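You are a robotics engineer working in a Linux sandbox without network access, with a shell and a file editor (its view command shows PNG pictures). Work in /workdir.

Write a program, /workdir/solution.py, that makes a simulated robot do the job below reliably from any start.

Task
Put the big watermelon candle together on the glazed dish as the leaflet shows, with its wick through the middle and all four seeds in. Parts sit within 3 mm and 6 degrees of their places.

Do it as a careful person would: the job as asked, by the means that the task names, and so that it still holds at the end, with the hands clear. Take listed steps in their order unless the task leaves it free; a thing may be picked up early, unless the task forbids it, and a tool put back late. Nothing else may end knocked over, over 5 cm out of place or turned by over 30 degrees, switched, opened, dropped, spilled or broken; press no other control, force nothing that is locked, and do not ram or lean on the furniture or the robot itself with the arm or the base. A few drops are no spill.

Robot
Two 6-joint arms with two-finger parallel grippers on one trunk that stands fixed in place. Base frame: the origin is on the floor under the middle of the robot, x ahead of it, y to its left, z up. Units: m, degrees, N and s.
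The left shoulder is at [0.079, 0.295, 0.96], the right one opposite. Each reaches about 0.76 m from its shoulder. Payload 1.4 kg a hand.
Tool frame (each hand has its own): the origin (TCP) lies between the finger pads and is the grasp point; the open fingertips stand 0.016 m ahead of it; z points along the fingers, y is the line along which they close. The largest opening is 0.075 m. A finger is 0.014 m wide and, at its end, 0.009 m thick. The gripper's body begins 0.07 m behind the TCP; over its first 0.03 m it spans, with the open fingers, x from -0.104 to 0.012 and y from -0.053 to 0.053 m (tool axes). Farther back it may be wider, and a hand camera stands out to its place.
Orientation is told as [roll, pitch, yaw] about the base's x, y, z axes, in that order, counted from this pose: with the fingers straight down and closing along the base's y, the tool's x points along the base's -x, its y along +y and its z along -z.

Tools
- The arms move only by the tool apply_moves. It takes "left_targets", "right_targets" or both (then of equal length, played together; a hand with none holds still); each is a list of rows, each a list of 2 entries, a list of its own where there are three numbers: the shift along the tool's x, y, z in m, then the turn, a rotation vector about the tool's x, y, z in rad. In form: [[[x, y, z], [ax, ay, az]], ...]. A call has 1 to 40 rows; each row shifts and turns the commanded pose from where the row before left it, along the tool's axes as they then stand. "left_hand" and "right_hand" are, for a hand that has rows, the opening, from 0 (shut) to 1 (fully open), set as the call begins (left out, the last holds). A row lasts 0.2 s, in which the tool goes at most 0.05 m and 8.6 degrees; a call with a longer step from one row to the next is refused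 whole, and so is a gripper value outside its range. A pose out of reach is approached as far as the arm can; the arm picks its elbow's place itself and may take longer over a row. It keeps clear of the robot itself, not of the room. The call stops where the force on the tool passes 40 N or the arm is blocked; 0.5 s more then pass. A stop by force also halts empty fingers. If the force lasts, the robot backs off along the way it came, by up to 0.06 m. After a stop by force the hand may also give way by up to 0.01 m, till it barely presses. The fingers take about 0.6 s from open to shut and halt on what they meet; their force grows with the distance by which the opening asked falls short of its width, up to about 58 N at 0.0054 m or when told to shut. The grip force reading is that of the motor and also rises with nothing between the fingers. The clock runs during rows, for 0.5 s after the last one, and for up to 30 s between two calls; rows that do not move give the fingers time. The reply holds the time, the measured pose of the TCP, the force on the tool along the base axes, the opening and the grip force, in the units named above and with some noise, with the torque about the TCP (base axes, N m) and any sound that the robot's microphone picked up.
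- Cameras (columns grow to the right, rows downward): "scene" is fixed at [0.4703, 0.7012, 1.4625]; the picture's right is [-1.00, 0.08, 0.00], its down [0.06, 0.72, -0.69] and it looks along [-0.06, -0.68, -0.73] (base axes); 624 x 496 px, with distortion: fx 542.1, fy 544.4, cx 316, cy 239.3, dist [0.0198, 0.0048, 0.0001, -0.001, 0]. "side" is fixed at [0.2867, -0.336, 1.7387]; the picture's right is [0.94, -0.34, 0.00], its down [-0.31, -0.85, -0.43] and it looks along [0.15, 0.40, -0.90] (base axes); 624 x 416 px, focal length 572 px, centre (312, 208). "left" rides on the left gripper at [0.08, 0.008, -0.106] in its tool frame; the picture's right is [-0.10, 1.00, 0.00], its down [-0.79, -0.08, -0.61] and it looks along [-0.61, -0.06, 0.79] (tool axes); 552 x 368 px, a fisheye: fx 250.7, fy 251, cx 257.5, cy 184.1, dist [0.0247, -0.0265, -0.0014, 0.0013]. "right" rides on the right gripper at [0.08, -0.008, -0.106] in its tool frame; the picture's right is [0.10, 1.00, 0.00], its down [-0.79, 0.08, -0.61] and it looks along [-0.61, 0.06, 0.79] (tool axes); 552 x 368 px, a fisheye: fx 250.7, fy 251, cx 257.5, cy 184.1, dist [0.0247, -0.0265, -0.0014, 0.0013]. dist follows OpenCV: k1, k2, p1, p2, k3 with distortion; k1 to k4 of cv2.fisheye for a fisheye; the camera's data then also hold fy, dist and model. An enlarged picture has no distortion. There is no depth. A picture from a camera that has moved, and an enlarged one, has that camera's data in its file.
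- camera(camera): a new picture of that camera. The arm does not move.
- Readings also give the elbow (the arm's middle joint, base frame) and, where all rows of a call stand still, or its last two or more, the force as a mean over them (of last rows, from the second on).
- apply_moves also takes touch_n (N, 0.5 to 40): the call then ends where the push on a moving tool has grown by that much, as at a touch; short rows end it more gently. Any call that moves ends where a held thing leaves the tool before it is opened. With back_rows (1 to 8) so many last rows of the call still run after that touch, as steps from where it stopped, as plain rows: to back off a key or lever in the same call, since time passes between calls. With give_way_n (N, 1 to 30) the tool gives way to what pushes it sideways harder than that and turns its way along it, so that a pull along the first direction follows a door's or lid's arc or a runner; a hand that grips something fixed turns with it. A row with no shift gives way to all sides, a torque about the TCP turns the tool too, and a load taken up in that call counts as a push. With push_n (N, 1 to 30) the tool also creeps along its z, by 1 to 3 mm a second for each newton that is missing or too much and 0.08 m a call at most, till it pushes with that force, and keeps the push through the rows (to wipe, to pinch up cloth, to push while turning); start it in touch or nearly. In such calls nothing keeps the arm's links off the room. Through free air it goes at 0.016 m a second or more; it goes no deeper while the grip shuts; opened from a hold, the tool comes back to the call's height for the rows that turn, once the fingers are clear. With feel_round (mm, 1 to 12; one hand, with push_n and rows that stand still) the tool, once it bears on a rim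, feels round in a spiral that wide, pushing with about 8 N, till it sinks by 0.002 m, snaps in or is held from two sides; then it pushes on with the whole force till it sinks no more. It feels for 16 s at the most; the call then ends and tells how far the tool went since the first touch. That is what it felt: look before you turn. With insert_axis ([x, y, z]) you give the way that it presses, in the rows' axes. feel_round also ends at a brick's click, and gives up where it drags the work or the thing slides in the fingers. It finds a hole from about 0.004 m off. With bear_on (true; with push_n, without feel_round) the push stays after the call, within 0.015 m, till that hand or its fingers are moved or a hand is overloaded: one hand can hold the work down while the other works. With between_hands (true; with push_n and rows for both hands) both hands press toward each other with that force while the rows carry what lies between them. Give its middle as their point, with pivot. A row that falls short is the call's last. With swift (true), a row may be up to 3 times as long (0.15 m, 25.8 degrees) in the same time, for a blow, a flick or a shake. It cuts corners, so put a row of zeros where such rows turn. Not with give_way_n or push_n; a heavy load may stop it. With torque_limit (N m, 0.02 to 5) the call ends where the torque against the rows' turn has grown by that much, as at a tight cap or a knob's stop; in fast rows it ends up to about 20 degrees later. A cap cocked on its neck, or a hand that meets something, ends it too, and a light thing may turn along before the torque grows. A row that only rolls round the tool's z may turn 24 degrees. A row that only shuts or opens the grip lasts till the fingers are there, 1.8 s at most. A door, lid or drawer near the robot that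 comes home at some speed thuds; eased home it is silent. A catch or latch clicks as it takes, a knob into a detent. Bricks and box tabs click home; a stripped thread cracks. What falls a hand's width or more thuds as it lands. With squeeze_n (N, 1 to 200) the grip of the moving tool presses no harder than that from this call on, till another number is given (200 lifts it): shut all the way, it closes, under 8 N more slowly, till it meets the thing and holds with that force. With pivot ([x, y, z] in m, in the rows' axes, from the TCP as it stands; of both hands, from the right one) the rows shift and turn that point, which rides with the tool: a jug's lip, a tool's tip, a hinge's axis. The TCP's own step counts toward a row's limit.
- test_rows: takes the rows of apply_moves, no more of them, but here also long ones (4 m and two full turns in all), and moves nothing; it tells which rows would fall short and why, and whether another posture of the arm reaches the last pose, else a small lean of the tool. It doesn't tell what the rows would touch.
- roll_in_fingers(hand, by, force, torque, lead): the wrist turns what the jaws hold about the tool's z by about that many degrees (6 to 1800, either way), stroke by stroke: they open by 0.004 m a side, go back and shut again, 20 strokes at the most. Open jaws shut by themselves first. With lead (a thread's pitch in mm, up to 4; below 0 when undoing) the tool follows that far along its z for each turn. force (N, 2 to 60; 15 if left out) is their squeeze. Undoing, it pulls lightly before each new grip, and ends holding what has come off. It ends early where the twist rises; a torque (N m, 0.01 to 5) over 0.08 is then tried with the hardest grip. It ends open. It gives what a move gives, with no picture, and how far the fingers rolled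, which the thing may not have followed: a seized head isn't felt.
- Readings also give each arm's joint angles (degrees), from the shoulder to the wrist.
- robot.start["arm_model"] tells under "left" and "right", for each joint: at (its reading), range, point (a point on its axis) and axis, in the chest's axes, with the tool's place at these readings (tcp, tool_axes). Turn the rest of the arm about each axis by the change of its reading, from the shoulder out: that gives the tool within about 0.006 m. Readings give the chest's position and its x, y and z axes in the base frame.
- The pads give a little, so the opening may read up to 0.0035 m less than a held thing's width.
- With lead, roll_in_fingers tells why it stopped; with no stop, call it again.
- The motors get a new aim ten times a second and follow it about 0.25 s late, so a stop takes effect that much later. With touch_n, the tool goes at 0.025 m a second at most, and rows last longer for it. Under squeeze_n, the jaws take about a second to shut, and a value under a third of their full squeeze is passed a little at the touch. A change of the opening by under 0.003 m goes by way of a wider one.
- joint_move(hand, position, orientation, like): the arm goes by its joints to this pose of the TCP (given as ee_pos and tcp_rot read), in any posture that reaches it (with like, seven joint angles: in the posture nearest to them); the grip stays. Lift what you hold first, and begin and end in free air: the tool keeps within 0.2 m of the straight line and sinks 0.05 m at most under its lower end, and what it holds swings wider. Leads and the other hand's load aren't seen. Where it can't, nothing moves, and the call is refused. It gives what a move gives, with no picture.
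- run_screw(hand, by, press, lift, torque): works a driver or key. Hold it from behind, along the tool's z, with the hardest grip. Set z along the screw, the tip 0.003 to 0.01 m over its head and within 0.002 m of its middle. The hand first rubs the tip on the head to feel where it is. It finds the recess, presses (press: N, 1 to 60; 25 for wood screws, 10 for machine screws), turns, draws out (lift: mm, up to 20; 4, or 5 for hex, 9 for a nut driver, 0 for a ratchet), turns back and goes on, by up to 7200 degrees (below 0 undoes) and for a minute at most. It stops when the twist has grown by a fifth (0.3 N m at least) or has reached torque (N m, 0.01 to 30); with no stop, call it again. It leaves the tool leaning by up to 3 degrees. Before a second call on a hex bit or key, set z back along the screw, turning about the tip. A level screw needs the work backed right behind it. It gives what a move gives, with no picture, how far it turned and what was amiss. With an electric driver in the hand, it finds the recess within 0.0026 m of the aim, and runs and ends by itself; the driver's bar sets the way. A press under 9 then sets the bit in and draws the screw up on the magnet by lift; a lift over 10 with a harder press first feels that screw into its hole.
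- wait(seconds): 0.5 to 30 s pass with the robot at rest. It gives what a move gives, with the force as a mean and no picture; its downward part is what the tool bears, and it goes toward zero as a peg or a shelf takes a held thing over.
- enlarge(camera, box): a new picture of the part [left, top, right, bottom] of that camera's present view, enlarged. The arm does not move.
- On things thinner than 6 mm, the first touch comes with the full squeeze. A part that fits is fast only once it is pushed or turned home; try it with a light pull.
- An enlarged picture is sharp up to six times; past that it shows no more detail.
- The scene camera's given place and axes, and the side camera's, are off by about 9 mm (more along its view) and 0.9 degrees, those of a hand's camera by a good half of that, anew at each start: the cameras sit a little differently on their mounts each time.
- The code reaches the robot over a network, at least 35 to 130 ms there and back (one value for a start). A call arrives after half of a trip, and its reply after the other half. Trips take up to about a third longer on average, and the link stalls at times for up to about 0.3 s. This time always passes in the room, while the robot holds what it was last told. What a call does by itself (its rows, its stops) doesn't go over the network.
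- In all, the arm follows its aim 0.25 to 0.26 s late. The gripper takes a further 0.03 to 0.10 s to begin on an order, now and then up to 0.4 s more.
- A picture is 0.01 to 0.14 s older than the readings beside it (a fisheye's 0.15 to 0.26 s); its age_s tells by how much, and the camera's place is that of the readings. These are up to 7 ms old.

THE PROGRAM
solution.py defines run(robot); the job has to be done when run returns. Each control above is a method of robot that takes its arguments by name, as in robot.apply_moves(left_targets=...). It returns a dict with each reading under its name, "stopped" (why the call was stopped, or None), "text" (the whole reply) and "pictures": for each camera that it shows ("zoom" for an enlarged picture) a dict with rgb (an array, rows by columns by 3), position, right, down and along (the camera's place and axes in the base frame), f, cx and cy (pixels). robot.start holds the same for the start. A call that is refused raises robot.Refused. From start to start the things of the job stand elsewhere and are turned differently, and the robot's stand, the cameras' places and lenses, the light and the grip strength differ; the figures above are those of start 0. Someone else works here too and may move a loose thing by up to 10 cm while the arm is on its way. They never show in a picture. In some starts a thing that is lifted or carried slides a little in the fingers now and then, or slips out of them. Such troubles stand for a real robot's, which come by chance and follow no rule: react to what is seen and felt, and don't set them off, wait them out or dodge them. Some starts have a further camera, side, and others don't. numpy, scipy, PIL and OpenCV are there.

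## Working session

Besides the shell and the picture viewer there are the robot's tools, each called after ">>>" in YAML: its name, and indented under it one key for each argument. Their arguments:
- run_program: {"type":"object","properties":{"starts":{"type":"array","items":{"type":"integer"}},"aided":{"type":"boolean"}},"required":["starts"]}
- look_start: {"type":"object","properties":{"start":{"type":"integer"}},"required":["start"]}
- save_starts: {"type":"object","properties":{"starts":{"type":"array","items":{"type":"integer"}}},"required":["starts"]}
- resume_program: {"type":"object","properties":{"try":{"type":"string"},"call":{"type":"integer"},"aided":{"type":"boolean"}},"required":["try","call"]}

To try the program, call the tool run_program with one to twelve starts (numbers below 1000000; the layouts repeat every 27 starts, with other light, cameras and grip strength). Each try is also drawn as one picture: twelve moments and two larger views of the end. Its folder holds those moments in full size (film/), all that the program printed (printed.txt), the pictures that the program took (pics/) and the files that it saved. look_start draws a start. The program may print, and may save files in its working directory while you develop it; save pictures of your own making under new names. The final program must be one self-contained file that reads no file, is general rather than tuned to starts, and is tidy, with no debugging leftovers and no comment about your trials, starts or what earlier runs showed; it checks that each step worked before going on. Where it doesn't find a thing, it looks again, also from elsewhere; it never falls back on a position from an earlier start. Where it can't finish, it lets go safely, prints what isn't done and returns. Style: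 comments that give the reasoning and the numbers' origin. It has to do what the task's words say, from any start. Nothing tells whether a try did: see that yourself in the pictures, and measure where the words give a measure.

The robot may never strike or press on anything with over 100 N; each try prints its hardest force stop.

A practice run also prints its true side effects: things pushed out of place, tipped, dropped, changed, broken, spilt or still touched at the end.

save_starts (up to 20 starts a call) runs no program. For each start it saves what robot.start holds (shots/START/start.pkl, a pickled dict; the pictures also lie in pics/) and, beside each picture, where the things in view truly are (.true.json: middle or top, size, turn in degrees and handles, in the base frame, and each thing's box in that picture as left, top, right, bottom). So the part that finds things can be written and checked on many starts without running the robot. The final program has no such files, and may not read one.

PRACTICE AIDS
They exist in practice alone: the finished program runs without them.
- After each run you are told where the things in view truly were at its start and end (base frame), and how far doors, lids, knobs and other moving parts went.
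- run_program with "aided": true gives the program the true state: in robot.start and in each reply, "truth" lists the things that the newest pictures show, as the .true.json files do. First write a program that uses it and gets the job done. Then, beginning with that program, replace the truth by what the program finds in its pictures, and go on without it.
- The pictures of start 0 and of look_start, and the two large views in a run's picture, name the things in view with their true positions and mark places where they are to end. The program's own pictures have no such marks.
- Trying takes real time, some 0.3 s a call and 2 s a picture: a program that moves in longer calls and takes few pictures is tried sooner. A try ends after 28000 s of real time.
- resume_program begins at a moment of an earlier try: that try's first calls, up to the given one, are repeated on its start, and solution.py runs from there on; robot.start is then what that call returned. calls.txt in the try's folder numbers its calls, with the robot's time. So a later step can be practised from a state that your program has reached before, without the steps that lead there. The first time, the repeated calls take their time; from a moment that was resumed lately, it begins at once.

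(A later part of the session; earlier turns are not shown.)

>>> run_program:
  starts: [612,613,614,615,616,617,618,619,620,621,622,623]
  aided: true

```text
start 612: the program ran to its end; ended at 829 s after 320 calls; force stops 0; side effects: melon pith is still touched; picture: runs/044_start612/film.png
truly, at the start (base frame, m): wax rind shell middle [0.516, 0.173, 0.761], turned -5.0 degrees; wax pith shell middle [0.379, 0.331, 0.763], turned 23.0 degrees; short wick middle [0.553, 0.272, 0.773], turned -13.0 degrees; wax melon heart middle [0.549, 0.053, 0.766], turned 158.0 degrees; wax seed middle [0.364, 0.175, 0.747], turned -87.0 degrees; wax seed middle [0.302, -0.093, 0.747], turned 153.0 degrees; wax seed middle [0.442, -0.213, 0.747], turned -40.0 degrees; wax seed middle [0.486, -0.286, 0.747], turned 119.0 degrees; glazed candle dish middle [0.385, 0.03, 0.749], turned -90.0 degrees; melon board middle [0.435, 0.03, 0.737], turned -90.0 degrees
truly, at the end (base frame, m): wax rind shell middle [0.384, 0.03, 0.771], turned -144.0 degrees; wax pith shell middle [0.434, 0.128, 0.77], turned -159.0 degrees; short wick middle [0.553, 0.272, 0.773], turned -13.0 degrees; wax melon heart middle [0.549, 0.053, 0.766], turned 158.0 degrees; wax seed middle [0.364, 0.175, 0.747], turned -87.0 degrees; wax seed middle [0.302, -0.093, 0.747], turned 153.0 degrees; wax seed middle [0.442, -0.213, 0.747], turned -40.0 degrees; wax seed middle [0.486, -0.286, 0.747], turned 119.0 degrees; glazed candle dish middle [0.385, 0.03, 0.749], turned -90.0 degrees; melon board middle [0.435, 0.03, 0.737], turned -90.0 degrees; melon leaflet middle [0.72, 0.041, 0.863], turned -89.0 degrees
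66 DROP rind from dish [ 78.9 121.6  40.3] in glide<_travel<go<put<_spy_put
68 LANDED rind shell [ 76. 124.  22.] t0
68 let slip
85 found rind [ 76.4 123.9  22. ] t0 b98
132 DROP pith from dish [-53.5  40.3  63.5] in glide<_travel<go<put<_spy_put
134 LANDED pith shell [-123.  -31.   27.] t89
134 let slip
157 there is no free way for the left arm
182 found pith [-122.7  -30.8   27.1] t89 b-163
215 the left arm does not come to its aim
234 the pith is not where it was seen
255 the pith is not where it was seen
274 the pith is not where it was seen
294 the left arm does not come to its aim
319 the pith is not where it was seen
320 TRUE rind 1.0 z0 t0 | pith 109.6 z-10 t73 | wick 294.6 z-23 t0 | heart 165.6 z-23 t0 | seed 128.9 z-70 t0 y160 | seed 133.4 z-70 t0 y-50 | seed 231.5 z-70 t0 y27 | seed 313.5 z-70 t0 y-174
320 EXC Done('stuck') at call 320 _spy_advance2:2968<build:2747<run:2914<run:2835

start 613: the program ran to its end; ended at 742 s after 264 calls; force stops 0; side effects: melon pith on the floor; picture: runs/044_start613/film.png
truly, at the start (base frame, m): wax rind shell middle [0.53, 0.265, 0.761], turned 145.0 degrees; wax pith shell middle [0.351, 0.223, 0.763], turned -58.0 degrees; short wick middle [0.534, 0.131, 0.773], turned -90.0 degrees; wax melon heart middle [0.571, -0.08, 0.766], turned 170.0 degrees; wax seed middle [0.555, 0.096, 0.747], turned -138.0 degrees; wax seed middle [0.378, -0.023, 0.747], turned -26.0 degrees; wax seed middle [0.559, -0.172, 0.747], turned -138.0 degrees; wax seed middle [0.53, -0.202, 0.747], turned 74.0 degrees; glazed candle dish middle [0.385, 0.08, 0.749], turned -90.0 degrees; melon board middle [0.435, 0.08, 0.737], turned -90.0 degrees; melon leaflet middle [0.72, 0.08, 0.863], turned -90.0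 degrees
truly, at the end (base frame, m): wax rind shell middle [0.384, 0.08, 0.771], turned -156.0 degrees; wax pith shell middle [0.365, 0.208, 0.031], turned 15.0 degrees; short wick middle [0.534, 0.131, 0.773], turned -90.0 degrees; wax melon heart middle [0.522, -0.027, 0.766], turned 170.0 degrees; wax seed middle [0.555, 0.096, 0.747], turned -138.0 degrees; wax seed middle [0.378, -0.023, 0.747], turned -26.0 degrees; wax seed middle [0.559, -0.172, 0.747], turned -138.0 degrees; wax seed middle [0.53, -0.202, 0.747], turned 74.0 degrees; melon leaflet middle [0.72, 0.08, 0.863], turned -90.0 degrees; melon board middle [0.435, 0.08, 0.737], turned -90.0 degrees; glazed candle dish middle [0.385, 0.08, 0.749], turned -90.0 degrees
66 DROP rind from dish [90.1 86.7 43.2] in glide<_travel<go<put<_spy_put
68 LANDED rind shell [89. 89. 22.] t0
68 let slip
85 found rind [88.2 88.6 21.9] t0 b139
128 DROP pith from dish [-69.9  62.4  61.4] in glide<_travel<go<put<_spy_put
130 LANDED pith shell [ -20.  128. -708.] t74
130 let slip
264 vain pith shell [ -20.  128. -708.] t74
264 EXC Done('not found') at call 264 _spy_search:2959<bring_map_up_to_date:2557<advance:2732<_spy_advance:2862<_spy_advance2:2965<build:2747

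start 614: the program ran to its end; ended at 849 s after 306 calls; force stops 0; side effects: none; picture: runs/044_start614/film.png
truly, at the start (base frame, m): wax rind shell middle [0.564, 0.225, 0.761], turned -11.0 degrees; wax pith shell middle [0.337, 0.244, 0.763], turned -59.0 degrees; short wick middle [0.54, 0.051, 0.773], turned 169.0 degrees; wax melon heart middle [0.591, -0.231, 0.766], turned -106.0 degrees; wax seed middle [0.558, 0.001, 0.747], turned 180.0 degrees; wax seed middle [0.481, -0.192, 0.747], turned 40.0 degrees; wax seed middle [0.346, -0.214, 0.747], turned 2.0 degrees; wax seed middle [0.357, -0.276, 0.747], turned 12.0 degrees; glazed candle dish middle [0.435, 0.03, 0.749], turned -90.0 degrees; melon board middle [0.485, 0.03, 0.737], turned -90.0 degrees
truly, at the end (base frame, m): wax rind shell middle [0.435, 0.029, 0.771], turned 147.0 degrees; wax pith shell middle [0.41, 0.048, 0.817], turned -89.0 degrees; short wick middle [0.54, 0.051, 0.773], turned 169.0 degrees; wax melon heart middle [0.591, -0.231, 0.766], turned -105.0 degrees; wax seed middle [0.558, 0.001, 0.747], turned -180.0 degrees; wax seed middle [0.481, -0.192, 0.747], turned 40.0 degrees; wax seed middle [0.346, -0.214, 0.747], turned 3.0 degrees; wax seed middle [0.357, -0.276, 0.747], turned 13.0 degrees; melon leaflet middle [0.774, 0.027, 0.863], turned -88.0 degrees; melon board middle [0.485, 0.03, 0.737], turned -90.0 degrees; glazed candle dish middle [0.435, 0.03, 0.749], turned -90.0 degrees
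65 DROP rind from dish [35.6 74.1 47.3] in glide<_travel<go<put<_spy_put
67 LANDED rind shell [49. 83. 33.] t32
67 let slip
90 found rind [49.  83.4 33.6] t32 b57
154 DROP pith from dish [-21.6  16.6  63.3] in glide<_travel<go<put<_spy_put
156 LANDED pith shell [-25.  17.  78.] t0
156 let slip
306 vain pith shell [-25.  18.  78.] t0
306 EXC Done('not found') at call 306 _spy_search:2959<bring_map_up_to_date:2557<advance:2732<_spy_advance:2862<_spy_advance2:2965<build:2747

start 615: the program ran to its end; ended at 1033 s after 428 calls; force stops 0; side effects: none; picture: runs/044_start615/film.png
truly, at the start (base frame, m): wax rind shell middle [0.505, 0.24, 0.761], turned -90.0 degrees; wax pith shell middle [0.355, 0.366, 0.763], turned 107.0 degrees; short wick middle [0.497, 0.051, 0.773], turned -65.0 degrees; wax melon heart middle [0.368, -0.349, 0.757], turned 85.0 degrees; wax seed middle [0.562, 0.068, 0.747], turned 12.0 degrees; wax seed middle [0.328, -0.022, 0.747], turned 76.0 degrees; wax seed middle [0.452, -0.166, 0.747], turned -96.0 degrees; wax seed middle [0.405, -0.231, 0.747], turned -88.0 degrees; glazed candle dish middle [0.385, 0.08, 0.749], turned -90.0 degrees; melon board middle [0.435, 0.08, 0.737], turned -90.0 degrees; melon leaflet middle [0.72, 0.106, 0.863], turned -88.0 degrees
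truly, at the end (base frame, m): wax rind shell middle [0.385, 0.08, 0.771], turned 146.0 degrees; wax pith shell middle [0.385, 0.079, 0.78], turned -108.0 degrees; short wick middle [0.385, 0.079, 0.796], turned 86.0 degrees; wax melon heart middle [0.369, 0.058, 0.831], turned 9.0 degrees; wax seed middle [0.562, 0.068, 0.747], turned 12.0 degrees; wax seed middle [0.328, -0.022, 0.747], turned 77.0 degrees; wax seed middle [0.452, -0.166, 0.747], turned -96.0 degrees; wax seed middle [0.405, -0.231, 0.747], turned -88.0 degrees; glazed candle dish middle [0.385, 0.08, 0.749], turned -90.0 degrees; melon board middle [0.435, 0.08, 0.737], turned -90.0 degrees
65 DROP rind from dish [69.6 80.1 46.1] in glide<_travel<go<put<_spy_put
67 LANDED rind shell [77. 90. 22.] t0
67 let slip
84 found rind [76.3 89.6 21.9] t0 b106
127 DROP pith from dish [-47.8  99.4  54.1] in _spy_command<_land<_spy_land<glide<_travel
127 the pith slipped out of the fingers
146 found pith [ 12.  138.6  23.5] t0 b-110
160 DROP pith from dish [-38.1 116.   38.2] in glide<_travel<go<put<_spy_put
162 LANDED pith shell [-38. 117.  24.] t0
162 let slip
180 found pith [-37.6 116.8  23.6] t0 b7
256 DROP heart from dish [-15.3 -20.8  96. ] in glide<_travel<go<put<_spy_put
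258 LANDED short wick [ 0. -1. 57.] t0 | elon heart [-16. -22.  92.] t0
258 let slip
272 not in place: wick
302 found heart [-16.6 -21.4  90.9] t2 b-35
428 vain short wick [ 0. -1. 57.] t0
428 EXC Done('not found') at call 428 _spy_search:2959<bring_map_up_to_date:2557<advance:2732<_spy_advance:2862<_spy_advance2:2965<build:2747

start 616: the program ran to its end; ended at 776 s after 280 calls; force stops 0; side effects: melon pith on the floor; picture: runs/044_start616/film.png
truly, at the start (base frame, m): wax rind shell middle [0.577, 0.239, 0.761], turned 126.0 degrees; wax pith shell middle [0.39, 0.292, 0.763], turned 95.0 degrees; short wick middle [0.67, 0.081, 0.773], turned -11.0 degrees; wax melon heart middle [0.519, -0.397, 0.757], turned -137.0 degrees; wax seed middle [0.704, 0.147, 0.733], turned 91.0 degrees; wax seed middle [0.395, -0.088, 0.747], turned 117.0 degrees; wax seed middle [0.417, -0.148, 0.747], turned 145.0 degrees; wax seed middle [0.599, -0.282, 0.747], turned 71.0 degrees; glazed candle dish middle [0.485, 0.03, 0.749], turned -90.0 degrees; melon board middle [0.535, 0.03, 0.737], turned -90.0 degrees
truly, at the end (base frame, m): wax rind shell middle [0.486, 0.031, 0.771], turned 124.0 degrees; wax pith shell middle [0.174, 0.073, 0.077], turned 97.0 degrees; short wick middle [0.67, 0.081, 0.773], turned -11.0 degrees; wax melon heart middle [0.519, -0.397, 0.757], turned -137.0 degrees; wax seed middle [0.704, 0.147, 0.733], turned 91.0 degrees; wax seed middle [0.395, -0.088, 0.747], turned 117.0 degrees; wax seed middle [0.417, -0.148, 0.747], turned 145.0 degrees; wax seed middle [0.599, -0.282, 0.747], turned 71.0 degrees; melon leaflet middle [0.822, 0.015, 0.863], turned -92.0 degrees; melon board middle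 [0.535, 0.03, 0.737], turned -90.0 degrees; glazed candle dish middle [0.485, 0.03, 0.749], turned -90.0 degrees
65 DROP rind from dish [14.6 29.8 44.6] in glide<_travel<go<put<_spy_put
67 LANDED rind shell [13. 30. 37.] t0
67 let slip
92 found rind [13.  30.2 36.6] t1 b49
138 DROP pith from dish [-77.3  45.6  61.2] in glide<_travel<go<put<_spy_put
140 LANDED pith shell [-311.   43. -662.] t73
140 let slip
280 vain pith shell [-311.   43. -662.] t73
280 EXC Done('not found') at call 280 _spy_search:2959<bring_map_up_to_date:2557<advance:2732<_spy_advance:2862<_spy_advance2:2965<build:2747

start 617: the program ran to its end; ended at 855 s after 305 calls; force stops 0; side effects: none; picture: runs/044_start617/film.png
truly, at the start (base frame, m): wax rind shell middle [0.395, 0.227, 0.761], turned -17.0 degrees; wax pith shell middle [0.337, 0.349, 0.763], turned -46.0 degrees; short wick middle [0.478, 0.262, 0.773], turned -109.0 degrees; wax melon heart middle [0.339, -0.25, 0.766], turned 64.0 degrees; wax seed middle [0.487, 0.034, 0.747], turned 63.0 degrees; wax seed middle [0.385, -0.115, 0.747], turned 0.0 degrees; wax seed middle [0.463, -0.16, 0.747], turned 14.0 degrees; wax seed middle [0.414, -0.317, 0.738], turned 41.0 degrees; glazed candle dish middle [0.385, 0.08, 0.749], turned -90.0 degrees; melon board middle [0.435, 0.08, 0.737], turned -90.0 degrees; melon leaflet middle [0.724, 0.063, 0.863], turned -88.0 degrees
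truly, at the end (base frame, m): wax rind shell middle [0.385, 0.08, 0.771], turned 175.0 degrees; wax pith shell middle [0.384, 0.08, 0.78], turned 130.0 degrees; short wick middle [0.478, 0.262, 0.773], turned -109.0 degrees; wax melon heart middle [0.339, -0.25, 0.766], turned 64.0 degrees; wax seed middle [0.487, 0.034, 0.747], turned 63.0 degrees; wax seed middle [0.385, -0.115, 0.747], turned 0.0 degrees; wax seed middle [0.463, -0.16, 0.747], turned 14.0 degrees; wax seed middle [0.414, -0.317, 0.738], turned 41.0 degrees; melon leaflet middle [0.724, 0.063, 0.863], turned -88.0 degrees; melon board middle [0.435, 0.08, 0.737], turned -90.0 degrees; glazed candle dish middle [0.385, 0.08, 0.749], turned -90.0 degrees; carousel board middle [0.57, 0.05, 0.537], turned -90.0 degrees; lantern frame middle [0.515, 0.05, 0.448], turned -90.0 degrees; amber votive glass middle [0.495, -0.085, 0.417], turned -90.0 degrees
65 DROP rind from dish [15.8 56.3 43.9] in glide<_travel<go<put<_spy_put
67 LANDED rind shell [11. 50. 40.] t9
67 let slip
91 found rind [10.6 50.2 40.7] t10 b-97
131 DROP pith from dish [-76.   86.7  59.8] in glide<_travel<go<put<_spy_put
133 LANDED pith shell [-75.  89.  24.] t0
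133 let slip
151 found pith [-73.9  88.2  23.5] t0 b87
165 DROP pith from dish [-4.4  4.7 63.1] in glide<_travel<go<put<_spy_put
167 LANDED pith shell [-1.  0. 41.] t0
167 let slip
305 vain pith shell [-1.  0. 41.] t0
305 EXC Done('not found') at call 305 _spy_search:2959<bring_map_up_to_date:2557<advance:2732<_spy_advance:2862<_spy_advance2:2965<build:2747

start 618: the program ran to its end; ended at 936 s after 364 calls; force stops 0; side effects: none; picture: runs/044_start618/film.png
truly, at the start (base frame, m): wax rind shell middle [0.491, 0.224, 0.761], turned 28.0 degrees; wax pith shell middle [0.313, 0.291, 0.763], turned 169.0 degrees; short wick middle [0.452, 0.129, 0.773], turned -53.0 degrees; wax melon heart middle [0.487, -0.081, 0.766], turned -24.0 degrees; wax seed middle [0.442, 0.025, 0.747], turned -28.0 degrees; wax seed middle [0.285, -0.022, 0.747], turned -130.0 degrees; wax seed middle [0.403, -0.186, 0.747], turned -60.0 degrees; wax seed middle [0.346, -0.206, 0.747], turned -34.0 degrees; glazed candle dish middle [0.335, 0.13, 0.749], turned -90.0 degrees; melon board middle [0.385, 0.13, 0.737], turned -90.0 degrees; melon leaflet middle [0.666, 0.144, 0.863], turned -91.0 degrees
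truly, at the end (base frame, m): wax rind shell middle [0.335, 0.129, 0.771], turned -150.0 degrees; wax pith shell middle [0.335, 0.129, 0.78], turned -21.0 degrees; short wick middle [0.334, 0.128, 0.796], turned -69.0 degrees; wax melon heart middle [0.247, 0.002, 0.766], turned -83.0 degrees; wax seed middle [0.442, 0.025, 0.747], turned -28.0 degrees; wax seed middle [0.285, -0.022, 0.747], turned -130.0 degrees; wax seed middle [0.403, -0.186, 0.747], turned -60.0 degrees; wax seed middle [0.346, -0.206, 0.747], turned -34.0 degrees; glazed candle dish middle [0.335, 0.13, 0.749], turned -90.0 degrees; melon board middle [0.385, 0.13, 0.737], turned -90.0 degrees; melon leaflet middle [0.666, 0.144, 0.863], turned -91.0 degrees
54 the rind is not where it was seen
82 DROP rind from dish [42.2 46.2 58. ] in glide<_travel<go<put<_spy_put
84 LANDED rind shell [44. 42. 41.] t14
84 let slip
106 found rind [43.8 42.3 41.2] t15 b-136
146 DROP pith from dish [-61.3  96.8  53.5] in glide<_travel<go<put<_spy_put
148 LANDED pith shell [-66.  96.  24.] t0
148 let slip
171 found pith [-65.2  95.5  23.5] t0 b161
183 DROP pith from dish [-66.6  96.4  16.5] in glide<_travel<go<put<_spy_put
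185 LANDED pith shell [-66.  96.  24.] t0
185 let slip
209 found pith [-65.6  95.8  23.5] t0 b161
281 DROP heart from dish [-29.2 -48.  100.6] in glide<_travel<go<put<_spy_put
283 LANDED short wick [-1. -2. 57.] t0 | elon heart [ -88. -128.   27.] t180
283 let slip
311 found heart [ -88.  -127.6   27.3] t180 b103
311 there is no way to take the heart
330 there is no way to take the heart
348 there is no way to take the heart
363 there is no way to take the heart
364 TRUE rind 1.0 z0 t0 | pith 1.0 z0 t0 | wick 2.2 z0 t0 | heart 155.3 z-23 t180 | seed 131.7 z-70 t0 y10 | seed 142.9 z-70 t0 y-2 | seed 309.4 z-70 t0 y-22 | seed 322.3 z-70 t0 y94
364 EXC Done('stuck') at call 364 _spy_advance2:2968<build:2747<run:2914<run:2835

start 619: the program ran to its end; ended at 873 s after 341 calls; force stops 0; side effects: melon pith on the floor; picture: runs/044_start619/film.png
truly, at the start (base frame, m): wax rind shell middle [0.623, 0.232, 0.761], turned -173.0 degrees; wax pith shell middle [0.431, 0.315, 0.763], turned 14.0 degrees; short wick middle [0.43, -0.113, 0.773], turned 123.0 degrees; wax melon heart middle [0.677, -0.085, 0.766], turned -179.0 degrees; wax seed middle [0.382, -0.084, 0.747], turned -129.0 degrees; wax seed middle [0.485, -0.165, 0.747], turned 0.0 degrees; wax seed middle [0.462, -0.2, 0.747], turned 116.0 degrees; wax seed middle [0.564, -0.315, 0.747], turned -47.0 degrees; glazed candle dish middle [0.485, 0.03, 0.749], turned -90.0 degrees; melon board middle [0.535, 0.03, 0.737], turned -90.0 degrees
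truly, at the end (base frame, m): wax rind shell middle [0.485, 0.03, 0.771], turned 180.0 degrees; wax pith shell middle [0.211, 0.077, 0.077], turned -43.0 degrees; short wick middle [0.43, -0.113, 0.773], turned 123.0 degrees; wax melon heart middle [0.677, -0.085, 0.766], turned -179.0 degrees; wax seed middle [0.382, -0.084, 0.747], turned -129.0 degrees; wax seed middle [0.485, -0.165, 0.747], turned 0.0 degrees; wax seed middle [0.462, -0.2, 0.747], turned 117.0 degrees; wax seed middle [0.564, -0.315, 0.747], turned -47.0 degrees; melon leaflet middle [0.827, 0.072, 0.863], turned -90.0 degrees; melon board middle [0.535, 0.03, 0.737], turned -90.0 degrees; glazed candle dish middle [0.485, 0.03, 0.749], turned -90.0 degrees
67 DROP rind from dish [ 1.4  7.7 38.1] in glide<_travel<go<put<_spy_put
69 LANDED rind shell [ 1.  2. 32.] t0
69 let slip
97 found rind [ 1.2  1.7 32.1] t0 b176
108 DROP rind from dish [-1.5  3.  27.7] in _spy_command<_land<_spy_land<step<rise
108 the rind slipped out of the fingers
137 found rind [-0.3  2.2 31.5] t1 b-67
177 DROP pith from dish [-62.6  81.3  58.4] in glide<_travel<go<put<_spy_put
179 LANDED pith shell [-65.  87.  24.] t0
179 let slip
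194 found pith [-64.3  86.2  23.6] t0 b98
208 DROP pith from dish [-45.2  27.7  66.7] in glide<_travel<go<put<_spy_put
210 LANDED pith shell [-274.   47. -662.] t73
210 let slip
341 vain pith shell [-274.   47. -662.] t73
341 EXC Done('not found') at call 341 _spy_search:2959<bring_map_up_to_date:2557<advance:2732<_spy_advance:2862<_spy_advance2:2965<build:2747

start 620: the program ran to its end; ended at 687 s after 257 calls; force stops 0; side effects: none; picture: runs/044_start620/film.png
truly, at the start (base frame, m): wax rind shell middle [0.483, 0.289, 0.761], turned -74.0 degrees; wax pith shell middle [0.373, 0.406, 0.763], turned -163.0 degrees; short wick middle [0.612, 0.096, 0.773], turned 124.0 degrees; wax melon heart middle [0.581, -0.069, 0.766], turned -114.0 degrees; wax seed middle [0.644, 0.09, 0.738], turned 86.0 degrees; wax seed middle [0.459, 0.007, 0.747], turned 94.0 degrees; wax seed middle [0.479, -0.126, 0.747], turned -84.0 degrees; wax seed middle [0.521, -0.196, 0.747], turned 102.0 degrees; glazed candle dish middle [0.435, 0.13, 0.749], turned -90.0 degrees; melon board middle [0.485, 0.13, 0.737], turned -90.0 degrees
truly, at the end (base frame, m): wax rind shell middle [0.434, 0.13, 0.771], turned -61.0 degrees; wax pith shell middle [0.434, 0.13, 0.78], turned -87.0 degrees; short wick middle [0.612, 0.096, 0.773], turned 124.0 degrees; wax melon heart middle [0.564, -0.01, 0.766], turned -113.0 degrees; wax seed middle [0.644, 0.09, 0.738], turned 86.0 degrees; wax seed middle [0.459, 0.007, 0.747], turned 94.0 degrees; wax seed middle [0.479, -0.126, 0.747], turned -84.0 degrees; wax seed middle [0.521, -0.196, 0.747], turned 102.0 degrees; melon leaflet middle [0.77, 0.13, 0.863], turned -90.0 degrees; melon board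 middle [0.485, 0.13, 0.737], turned -90.0 degrees; glazed candle dish middle [0.435, 0.13, 0.749], turned -90.0 degrees
65 DROP rind from dish [11.4 30.  44.8] in glide<_travel<go<put<_spy_put
67 LANDED rind shell [11. 30. 37.] t0
67 let slip
90 found rind [11.  30.3 36.7] t1 b45
133 DROP pith from dish [-4.9  1.1 62.1] in glide<_travel<go<put<_spy_put
135 LANDED pith shell [-1.  0. 41.] t0
135 let slip
257 vain pith shell [-1.  0. 41.] t0
257 EXC Done('not found') at call 257 _spy_search:2959<bring_map_up_to_date:2557<advance:2732<_spy_advance:2862<_spy_advance2:2965<build:2747

start 621: the program ran to its end; ended at 771 s after 275 calls; force stops 0; side effects: melon pith on the floor; picture: runs/044_start621/film.png
truly, at the start (base frame, m): wax rind shell middle [0.479, 0.235, 0.761], turned 13.0 degrees; wax pith shell middle [0.459, 0.373, 0.763], turned 87.0 degrees; short wick middle [0.399, 0.259, 0.773], turned -52.0 degrees; wax melon heart middle [0.67, -0.149, 0.766], turned 8.0 degrees; wax seed middle [0.611, -0.022, 0.747], turned 136.0 degrees; wax seed middle [0.544, -0.143, 0.747], turned 47.0 degrees; wax seed middle [0.529, -0.176, 0.747], turned -54.0 degrees; wax seed middle [0.553, -0.221, 0.747], turned -162.0 degrees; glazed candle dish middle [0.485, 0.08, 0.749], turned -90.0 degrees; melon board middle [0.535, 0.08, 0.737], turned -90.0 degrees
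truly, at the end (base frame, m): wax rind shell middle [0.485, 0.081, 0.771], turned -38.0 degrees; wax pith shell middle [0.235, 0.243, 0.031], turned -158.0 degrees; short wick middle [0.399, 0.259, 0.773], turned -52.0 degrees; wax melon heart middle [0.67, -0.149, 0.766], turned 8.0 degrees; wax seed middle [0.611, -0.022, 0.747], turned 136.0 degrees; wax seed middle [0.544, -0.143, 0.747], turned 47.0 degrees; wax seed middle [0.529, -0.176, 0.747], turned -54.0 degrees; wax seed middle [0.553, -0.221, 0.747], turned -162.0 degrees; melon board middle [0.535, 0.08, 0.737], turned -90.0 degrees; melon leaflet middle [0.825, 0.043, 0.863], turned -91.0 degrees; glazed candle dish middle [0.485, 0.08, 0.749], turned -90.0 degrees
65 DROP rind from dish [-22.   61.2  40.4] in glide<_travel<go<put<_spy_put
67 LANDED rind shell [-21.  57.  41.] t13
67 let slip
90 found rind [-20.9  56.8  41.2] t14 b-70
129 DROP pith from dish [-60.4  30.8  62.3] in glide<_travel<go<put<_spy_put
131 LANDED pith shell [-250.  163. -708.] t73
131 let slip
275 vain pith shell [-250.  163. -708.] t73
275 EXC Done('not found') at call 275 _spy_search:2959<bring_map_up_to_date:2557<advance:2732<_spy_advance:2862<_spy_advance2:2965<build:2747

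start 622: the program ran to its end; ended at 827 s after 308 calls; force stops 0; side effects: none; picture: runs/044_start622/film.png
truly, at the start (base frame, m): wax rind shell middle [0.512, 0.333, 0.761], turned 52.0 degrees; wax pith shell middle [0.389, 0.228, 0.763], turned 1.0 degrees; short wick middle [0.447, -0.022, 0.773], turned 68.0 degrees; wax melon heart middle [0.533, 0.001, 0.766], turned 59.0 degrees; wax seed middle [0.47, -0.087, 0.747], turned -99.0 degrees; wax seed middle [0.512, -0.116, 0.747], turned 144.0 degrees; wax seed middle [0.346, -0.166, 0.747], turned 10.0 degrees; wax seed middle [0.307, -0.213, 0.747], turned -77.0 degrees; glazed candle dish middle [0.385, 0.08, 0.749], turned -90.0 degrees; melon board middle [0.435, 0.08, 0.737], turned -90.0 degrees; melon leaflet middle [0.707, 0.096, 0.863], turned -91.0 degrees
truly, at the end (base frame, m): wax rind shell middle [0.385, 0.081, 0.771], turned -70.0 degrees; wax pith shell middle [0.127, 0.141, 0.07], turned -95.0 degrees; short wick middle [0.447, -0.022, 0.773], turned 68.0 degrees; wax melon heart middle [0.533, 0.001, 0.766], turned 59.0 degrees; wax seed middle [0.512, -0.116, 0.747], turned 144.0 degrees; wax seed middle [0.346, -0.166, 0.747], turned 10.0 degrees; wax seed middle [0.307, -0.213, 0.747], turned -77.0 degrees; melon leaflet middle [0.707, 0.096, 0.863], turned -91.0 degrees; melon board middle [0.435, 0.08, 0.737], turned -90.0 degrees; glazed candle dish middle [0.385, 0.08, 0.749], turned -90.0 degrees
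65 DROP rind from dish [67.3 85.8 46.9] in glide<_travel<go<put<_spy_put
67 LANDED rind shell [73. 93. 22.] t0
67 let slip
84 found rind [72.5 92.7 21.9] t0 b76
125 DROP pith from dish [-48.1 101.2  44.3] in glide<_travel<go<put<_spy_put
127 LANDED pith shell [-53. 104.  24.] t0
127 let slip
146 found pith [-51.9 102.9  23.6] t0 b156
159 DROP pith from dish [-70.3  56.3  61.9] in glide<_travel<go<put<_spy_put
161 LANDED pith shell [-258.   61. -669.] t180
161 let slip
308 vain pith shell [-258.   61. -669.] t180
308 EXC Done('not found') at call 308 _spy_search:2959<bring_map_up_to_date:2557<advance:2732<_spy_advance:2862<_spy_advance2:2965<build:2747

start 623: the program ran to its end; ended at 594 s after 235 calls; force stops 0; side effects: melon pith is still touched; picture: runs/044_start623/film.png
truly, at the start (base frame, m): wax rind shell middle [0.603, 0.164, 0.761], turned 162.0 degrees; wax pith shell middle [0.443, 0.241, 0.763], turned -171.0 degrees; short wick middle [0.512, 0.04, 0.773], turned -111.0 degrees; wax melon heart middle [0.631, -0.139, 0.766], turned 7.0 degrees; wax seed middle [0.512, 0.107, 0.747], turned -100.0 degrees; wax seed middle [0.545, -0.268, 0.747], turned -75.0 degrees; wax seed middle [0.552, -0.3, 0.747], turned -41.0 degrees; wax seed middle [0.646, -0.332, 0.747], turned -105.0 degrees
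truly, at the end (base frame, m): wax rind shell middle [0.486, -0.071, 0.771], turned 151.0 degrees; wax pith shell middle [0.403, 0.032, 0.77], turned 35.0 degrees; short wick middle [0.512, 0.04, 0.773], turned -111.0 degrees; wax melon heart middle [0.631, -0.139, 0.766], turned 7.0 degrees; wax seed middle [0.513, 0.107, 0.747], turned -100.0 degrees; wax seed middle [0.545, -0.268, 0.747], turned -75.0 degrees; wax seed middle [0.552, -0.3, 0.747], turned -41.0 degrees; wax seed middle [0.646, -0.332, 0.747], turned -105.0 degrees; glazed candle dish middle [0.485, -0.07, 0.749], turned -90.0 degrees; melon board middle [0.535, -0.07, 0.737], turned -90.0 degrees
65 DROP rind from dish [15.3 26.7 84.3] in glide<_travel<go<put<_spy_put
67 LANDED rind shell [13. 28. 37.] t0
67 let slip
97 found rind [13.3 28.  36.4] t0 b73
145 DROP pith from dish [-69.7  63.4  60.6] in glide<_travel<go<put<_spy_put
147 LANDED pith shell [-95.  95.  31.] t74
147 let slip
167 found pith [-92.7  94.5  30.5] t75 b129
178 the right arm does not come to its aim
197 the right arm does not come to its aim
216 the right arm does not come to its aim
234 the right arm does not come to its aim
235 TRUE rind 1.4 z0 t0 | pith 130.9 z-10 t73 | wick 113.3 z-23 t0 | heart 161.5 z-23 t0 | seed 163.4 z-70 t0 y-152 | seed 192.2 z-70 t0 y-37 | seed 224.9 z-70 t0 y-3 | seed 290.4 z-70 t0 y-67
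235 EXC Done('stuck') at call 235 _spy_advance2:2968<build:2747<run:2914<run:2835
```

```bash
cd /workdir; cat src/g_spot.py src/e_room.py
```

```text
# ---------------------------------------------------------------------------------------------
# Spotting things in wide pictures
# ---------------------------------------------------------------------------------------------

# How a thing shows on a level at some height (mm): its material fills a disc or ring (radii in
# mm), and not the rings beside that. 'usual' is the contrast that it has in good pictures.
Mark = collections.namedtuple("Mark", "material height ring beside usual")
MARKS = {
    DISH: [Mark("teal", 15, (0, 75), [(90, 117)], 0.8)],
    RIND: [Mark("green", 22, (0, 36), [(52, 68)], 0.7)],
    HEART: [Mark("red", 27, (0, 24), [(36, 48)], 0.7)],
    PITH: [Mark("pale", 48, (31, 36), [(20, 28), (39, 47)], 0.2),  # its rim
           Mark("pale", 30, (0, 26), [(44, 60)], 0.3)],            # fallen
    WICK: [Mark("steel", 1, (4, 8), [(0, 2), (11, 15)], 0.12)],    # its disc round the dark collar
    SEED: [Mark("dark", 9, (0, 4.5), [(11, 16)], 0.6)],
}
FALLEN_DISC = [Mark(material, 8, (0, 3.5), [(9, 14)], 0.3) for material in ("dark", "pale")]
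ALOFT = {RIND: MARKS[RIND][0], HEART: MARKS[HEART][0],
         PITH: Mark("white", 0, (0, 26), [(44, 60)], 0.4)}  # against the dish and the rind
FAINT = 0.25  # of the usual contrast: below this a mark is not worth a closer look


def level_grid(xs, ys, height, cell):
    x, y = np.meshgrid(np.arange(*xs, cell), np.arange(*ys, cell), indexing="ij")
    return np.stack([x, y, np.full_like(x, height)], -1)


def ring_mean(values, weights, inner, outer):
    """The weighted mean over a ring round each cell (radii in cells), and the share weighed."""
    steps = np.arange(-int(outer), int(outer) + 1)
    radius = np.hypot(steps[:, None], steps)
    kernel = ((radius >= inner) & (radius <= outer)).astype(np.float32)
    total, share = (cv2.filter2D(image.astype(np.float32), -1, kernel / kernel.sum(),
                                 borderType=cv2.BORDER_CONSTANT)
                    for image in (values * weights, weights))
    return total / np.maximum(share, 1e-3), share


def votes(pictures, mark, grid):
    """How well the pictures agree that the mark is at each place; 1 is as well as usual."""
    cell = (grid[1, 0, 0] - grid[0, 0, 0]) / MM
    total, weight = 0.0, 0.15  # a place that is hardly seen gets few votes
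    for picture in pictures:
        pixels = picture.pixels(grid)
        match, seen = tone(sample(picture.colours, pixels), mark.material), picture.sees(pixels)
        (within, share), *beside = (ring_mean(match, seen, *np.divide(radii, cell))
                                    for radii in [mark.ring] + mark.beside)
        contrast = (within - np.max([mean for mean, _ in beside], 0)) / mark.usual
        # Near and steep views count most.
        ray = grid - picture.eye
        share = ramp(share, 0.3, 0.8) * (ray[..., 2] / length(ray)) ** 2 * 0.3 / length(ray)
        total, weight = total + share * np.clip(contrast, -0.2, 1.3), weight + share
    return total / weight


def spot_dish(picture):
    """Roughly where a picture shows the dish, anywhere in front of the robot."""
    mark = MARKS[DISH][0]
    grid = level_grid((0.12, 0.72), (-0.40, 0.45), BOARD_TOP + mark.height * MM, 4 * MM)
    score = votes([picture], mark, grid)
    return grid.reshape(-1, 3)[score.argmax()] if score.max() > 0.4 else None


def spot(room, pictures, mark, count):
    """The best (score, place on the ground) for a mark, apart from what is known to be there."""
    cell = float(np.clip(mark.ring[1] / 12, 1.2, 3.0)) * MM
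    grid = room.board + level_grid((TABLE_NEAR - 0.01, LEAFLET_FOOT + 0.04),
                                   (TABLE_RIGHT, TABLE_LEFT), 0, cell)
    grid[..., 2] = room.level_at(grid) + mark.height * MM
    score, found = votes(pictures, mark, grid), []
    places, score = grid[score > FAINT], score[score > FAINT]
    # Nothing lies inside the furniture; this also leaves out the drawings on the leaflet.
    score[room.clearance(places, room.posts(lost=False)) < min(0.3 * mark.height, 3) * MM] = 0
    if mark.material == "dark":  # the rack's holes are dark even with no seed in them
        score[room.off_rack(places) < 0] -= 0.35
    while len(found) < count and score.max(initial=0) > FAINT:
        best = places[score.argmax()]
        found.append((score.max(), best - mark.height * MM * UP))
        score[length(places - best) < mark.beside[-1][0] * 1.2 * MM] = 0
    return found


def spot_aloft(pictures, shape, place, half):
    """The best (score, middle) for a big part that may lie on others, within a square."""
    grids = np.array([level_grid((-half, half), (-half, half), BOARD_TOP + height, 3 * MM)
                      for height in np.arange(0.025, 0.1, 0.01)]) + place * [1, 1, 0]
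    scores = np.array([votes(pictures, ALOFT[shape], grid) for grid in grids])
    return scores.max(), grids.reshape(-1, 3)[scores.argmax()]


def fallen_wicks(room, place):
    """The poses in which a wick comes to rest that tips over with its disc at the place."""
    heading, tilt = np.meshgrid(np.arange(0, 360, 3) * DEG, np.arange(15, 110, 1.5) * DEG,
                                indexing="ij")
    axes = np.stack([np.sin(tilt) * np.cos(heading), np.sin(tilt) * np.sin(heading),
                     np.cos(tilt)], -1)
    feet = place + WICK.DISC * np.sin(tilt)[..., None] * UP
    points = feet[:, :, None] + np.linspace(0.018, WICK.height, 6)[:, None] * axes[:, :, None]
    room_left = room.clearance(points.reshape(-1, 3), room.posts(lost=False))
    touch = (room_left.reshape(points.shape[:-1]).min(-1) < WICK.STICK + 0.5 * MM).argmax(1)
    return np.array([shift(*feet[i, j]) @ spin("z", heading[i, j]) @ spin("y", tilt[i, j])
                     for i, j in enumerate(touch)])


def stick_votes(pictures, poses):
    """Lit from above, a fallen wick is a thin line that is brighter than both its sides."""
    points = poses[:, None, :3, 3] + np.linspace(0.010, 0.064, 19)[:, None] * poses[:, None, :3, 2]
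    total, weight = 0.0, 15.0
    for picture in pictures:
        level, pixels = np.log(picture.colours[..., 1] + 0.1), picture.pixels(points)
        across = unit(pixels[:, -1] - pixels[:, 0])[:, None, ::-1] * [1, -1]
        across *= 2.5 + 2 * MM * picture.scale_at(points[0, 0])
        # The brightest pixel nearby is taken, as the poses are only rough.
        line = sample(cv2.dilate(level, np.ones((3, 3))), pixels) - np.maximum(
            sample(level, pixels + across), sample(level, pixels - across))
        seen = picture.sees(pixels)
        total, weight = total + (np.clip(line / 0.15, -1, 1) * seen).sum(1), weight + seen.sum(1)
    return total / weight


def candidates(room, pictures, shape):
    """Rough poses at which the pictures may show a loose part of this shape, the best first."""
    found = []
    if shape in BIG:  # it may have dropped onto the dish
        score, middle = spot_aloft(pictures, shape, room.dish.middle, DISH.radius)
        found.append((score, shift(*middle - shape.middle)))
    solids = [part.solid for part in room.parts if part is not room.dish and not part.lost]
    pictures = [picture.without(solids) for picture in pictures]
    found += [(score, shift(*place)) for mark in MARKS[shape]
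              for score, place in spot(room, pictures, mark, 6 if shape is SEED else 2)]
    if shape is WICK and all(score < 0.65 for score, _ in found):
        lines = [picture.without(room.bright_lines()) for picture in pictures]
        discs = [each for mark in FALLEN_DISC for each in spot(room, pictures, mark, 6)]
        for score, place in discs:
            poses = fallen_wicks(room, place)
            scores = stick_votes(lines, poses) * min(1.0, score + 0.3)
            found.append((0.8 * scores.max(), poses[scores.argmax()]))
    return [pose for score, pose in sorted(found, key=lambda pair: -pair[0]) if score > FAINT]


# ---------------------------------------------------------------------------------------------
# What stands where
# ---------------------------------------------------------------------------------------------

PARKING = {hand: shift(0.28, 0.38 * side, 1.0) @ tool_turn(0, 8 * DEG)
           for hand, side in SIDE.items()}


class Part:
    def __init__(self, shape, pose):
        self.shape, self.pose = shape, pose
        self.base = None      # the part that it sits on, once it is in the candle
        self.checked = False  # whether the pose has been measured, not only spotted
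        self.doubted = False  # whether that measure rests on too little to build with it
        self.lost = False     # whether it is no longer at the pose
        self.astray = False   # whether it lies in its pocket in some way that was not made out
        self.pockets_known = False
        self.seen_from = []   # the camera's pose when it was last recognised

    @property
    def solid(self):
        return carry(self.pose, self.shape.solid)

    @property
    def middle(self):
        return carry(self.pose, self.shape.middle)

    @property
    def top(self):
        return self.solid[:, 2].max()

    def is_in(self, other):
        return self.base is not None and (self.base is other or self.base.is_in(other))

    def is_under(self, other):
        """Whether the other part's middle is within this one's girth."""
        return length(other.middle[:2] - self.middle[:2]) < self.shape.radius

    def posts(self):
        """Upright cylinders that cover it: x, y, radius and top."""
        shape = self.shape
        radius = 2 * MM if shape is WICK else shape.radius
        if self.lost:  # anywhere within the 10 cm by which it may have been moved
            return [(*self.middle[:2], radius + 0.1, BOARD_TOP + max(shape.height, 2 * radius))]
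        if is_upright(self.pose):
            return [(*carry(self.pose, [0, 0, shape.height])[:2], radius, self.top)]
        axis = carry(self.pose, np.linspace([0, 0, 0], [0, 0, shape.height], 7))
        return [(x, y, radius, min(z + radius, self.top)) for x, y, z in axis]


def is_upright(pose):
    """A part across the board's edge leans by some degrees; one that has fallen, by far more."""
    return tilt_of(pose) < 15 * DEG


def beyond(sideways, upward):
    """The distance to a block, from those to its side and its top; below zero inside."""
    return (np.hypot(np.maximum(sideways, 0), np.maximum(upward, 0))
            + np.minimum(np.maximum(sideways, upward), 0))


class Room:
    def __init__(self, board):
        self.board = board                            # the middle of the board's top
        self.leaflet = shift(*board + [LEAFLET_FOOT, 0, TABLE_TOP - BOARD_TOP])  # its foot's line
        self.dish = Part(DISH, shift(*board + DISH_ON_BOARD))
        self.parts = [self.dish]

    def level_at(self, points):
        """The height of the board or the table under the points."""
        on_board = (np.abs(points[..., :2] - self.board[:2]) < BOARD_HALF).all(-1)
        return np.where(on_board, BOARD_TOP, TABLE_TOP)

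    def over_ground(self, tool):
        return lowest_tip(tool) - self.level_at(carry(tool, TIPS))

    def can_stand_at(self, point, play):
        """Whether the ground is at the point's height somewhere within the play round it."""
        near = point + box((-play, play), (-play, play), (0,))
        return (np.abs(self.level_at(near) - point[2]) < 4 * MM).any()

    def posts(self, but=None, lost=True):
        return np.array([post for part in self.parts if part is not but and (lost or not part.lost)
                         for post in part.posts()])

    def round_about(self, part, *shapes):
        """The other parts of these shapes within whose girth this one is."""
        return [other for other in self.parts if other is not part and not other.lost
                and other.shape in shapes and other.is_under(part)]

    def move(self, part, pose):
        """Puts a part at a new pose on the map, along with what sits in it."""
        step = shift(*gap(part.pose, pose)[:2])
        for other in self.parts:
            if other.is_in(part) or part.shape is HEART and other.shape is WICK and other.base:
                other.pose = step @ other.pose
        part.pose = pose

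    def off_board(self, points):
        local = points - self.board
        return beyond((np.abs(local[:, :2]) - BOARD_HALF).max(1), local[:, 2])

    def off_rack(self, points):
        corners, points = RACK_SOLID[:, :2] + self.board[:2], points[..., :2]
        return np.maximum(corners.min(0) - points, points - corners.max(0)).max(-1)

    def board_before(self, point, eye):
        """The piece of the board that may hide a point beside it from the eye, if there is one."""
        point, eye = point[:2] - self.board[:2], eye[:2] - self.board[:2]
        if not ((np.abs(point) > BOARD_HALF) & (eye * np.sign(point) < BOARD_HALF)).any():
            return []
        xs, ys = np.clip(point + [[-0.04], [0.04]], -BOARD_HALF, BOARD_HALF).T
        return [box(xs, ys, (0,)) + self.board]

    def bright_lines(self):
        """Solids round the furniture's edges that shine like a wick."""
        (x, y), thin = BOARD_HALF, np.array([-2.5, 2.5]) * MM
        rim = [box(side * x + thin, (low, low + y / 2), thin) for side in (1, -1)
               for low in np.arange(-2, 2) * y / 2]
        rim += [box((-x, x), side * y + thin, thin) for side in (1, -1)]
        foot = [box((-LEAFLET_LIP, 0.002), (low, low + 0.14), (0, 0.008))
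                for low in np.arange(-2, 2) * 0.14]
        return ([solid + self.board for solid in rim + [RACK_SOLID]]
                + [carry(self.leaflet, solid) for solid in foot])

    def clearance(self, points, posts):
        """Each point's distance to the furniture and the posts."""
        local, z = points - self.board, points[:, 2]
        x, y, up = carry(inverse(self.leaflet), points).T
        off_leaflet = np.maximum(up * math.cos(LEAFLET_SLOPE)
                                 - (x + LEAFLET_LIP) * math.sin(LEAFLET_SLOPE),
                                 np.abs(y) - LEAFLET_HALF)
        off_posts = beyond(length(points[:, None, :2] - posts[:, :2]) - posts[:, 2],
                           z[:, None] - posts[:, 3])
        return np.minimum.reduce([
            beyond(np.maximum(TABLE_NEAR - local[:, 0], local[:, 1] - TABLE_LEFT), z - TABLE_TOP),
            beyond(self.off_rack(points), local[:, 2] - RACK_SOLID[:, 2].max()),
            local[:, 1] - TABLE_RIGHT, self.off_board(points), off_leaflet, off_posts.min(1)])

    def free_places(self, part):
        """Well spread places on the board with room for the part and the fingers round it."""
        reach = part.shape.radius if is_upright(part.pose) else part.shape.height / 2 + 0.01
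        limit = BOARD_HALF - reach - 0.012
        places = box(*(np.arange(-half, half, 0.012) for half in limit), (0,)) + self.board
        posts = self.posts(but=part)
        room = np.minimum((length(places[:, None, :2] - posts[:, :2]) - posts[:, 2]).min(1),
                          self.off_rack(places) + 0.01)
        places = places[room > reach + 0.024]
        far = [length(places[:, :2] - arm_root(hand)[:2]) for hand in SIDE]
        # Some that both arms reach, and some at each arm's best distance.
        chosen = []
        for cost, count in [(np.maximum(*far), 4)] + [(abs(each - 0.38), 2) for each in far]:
            cost = cost + 0.1 * length(places - part.middle)
            for _ in range(count):
                apart = [i for i in np.argsort(cost)
                         if all(length(places[i] - other) > 0.05 for other in chosen)]
                chosen += [places[i] for i in apart[:1]]
        return chosen
```

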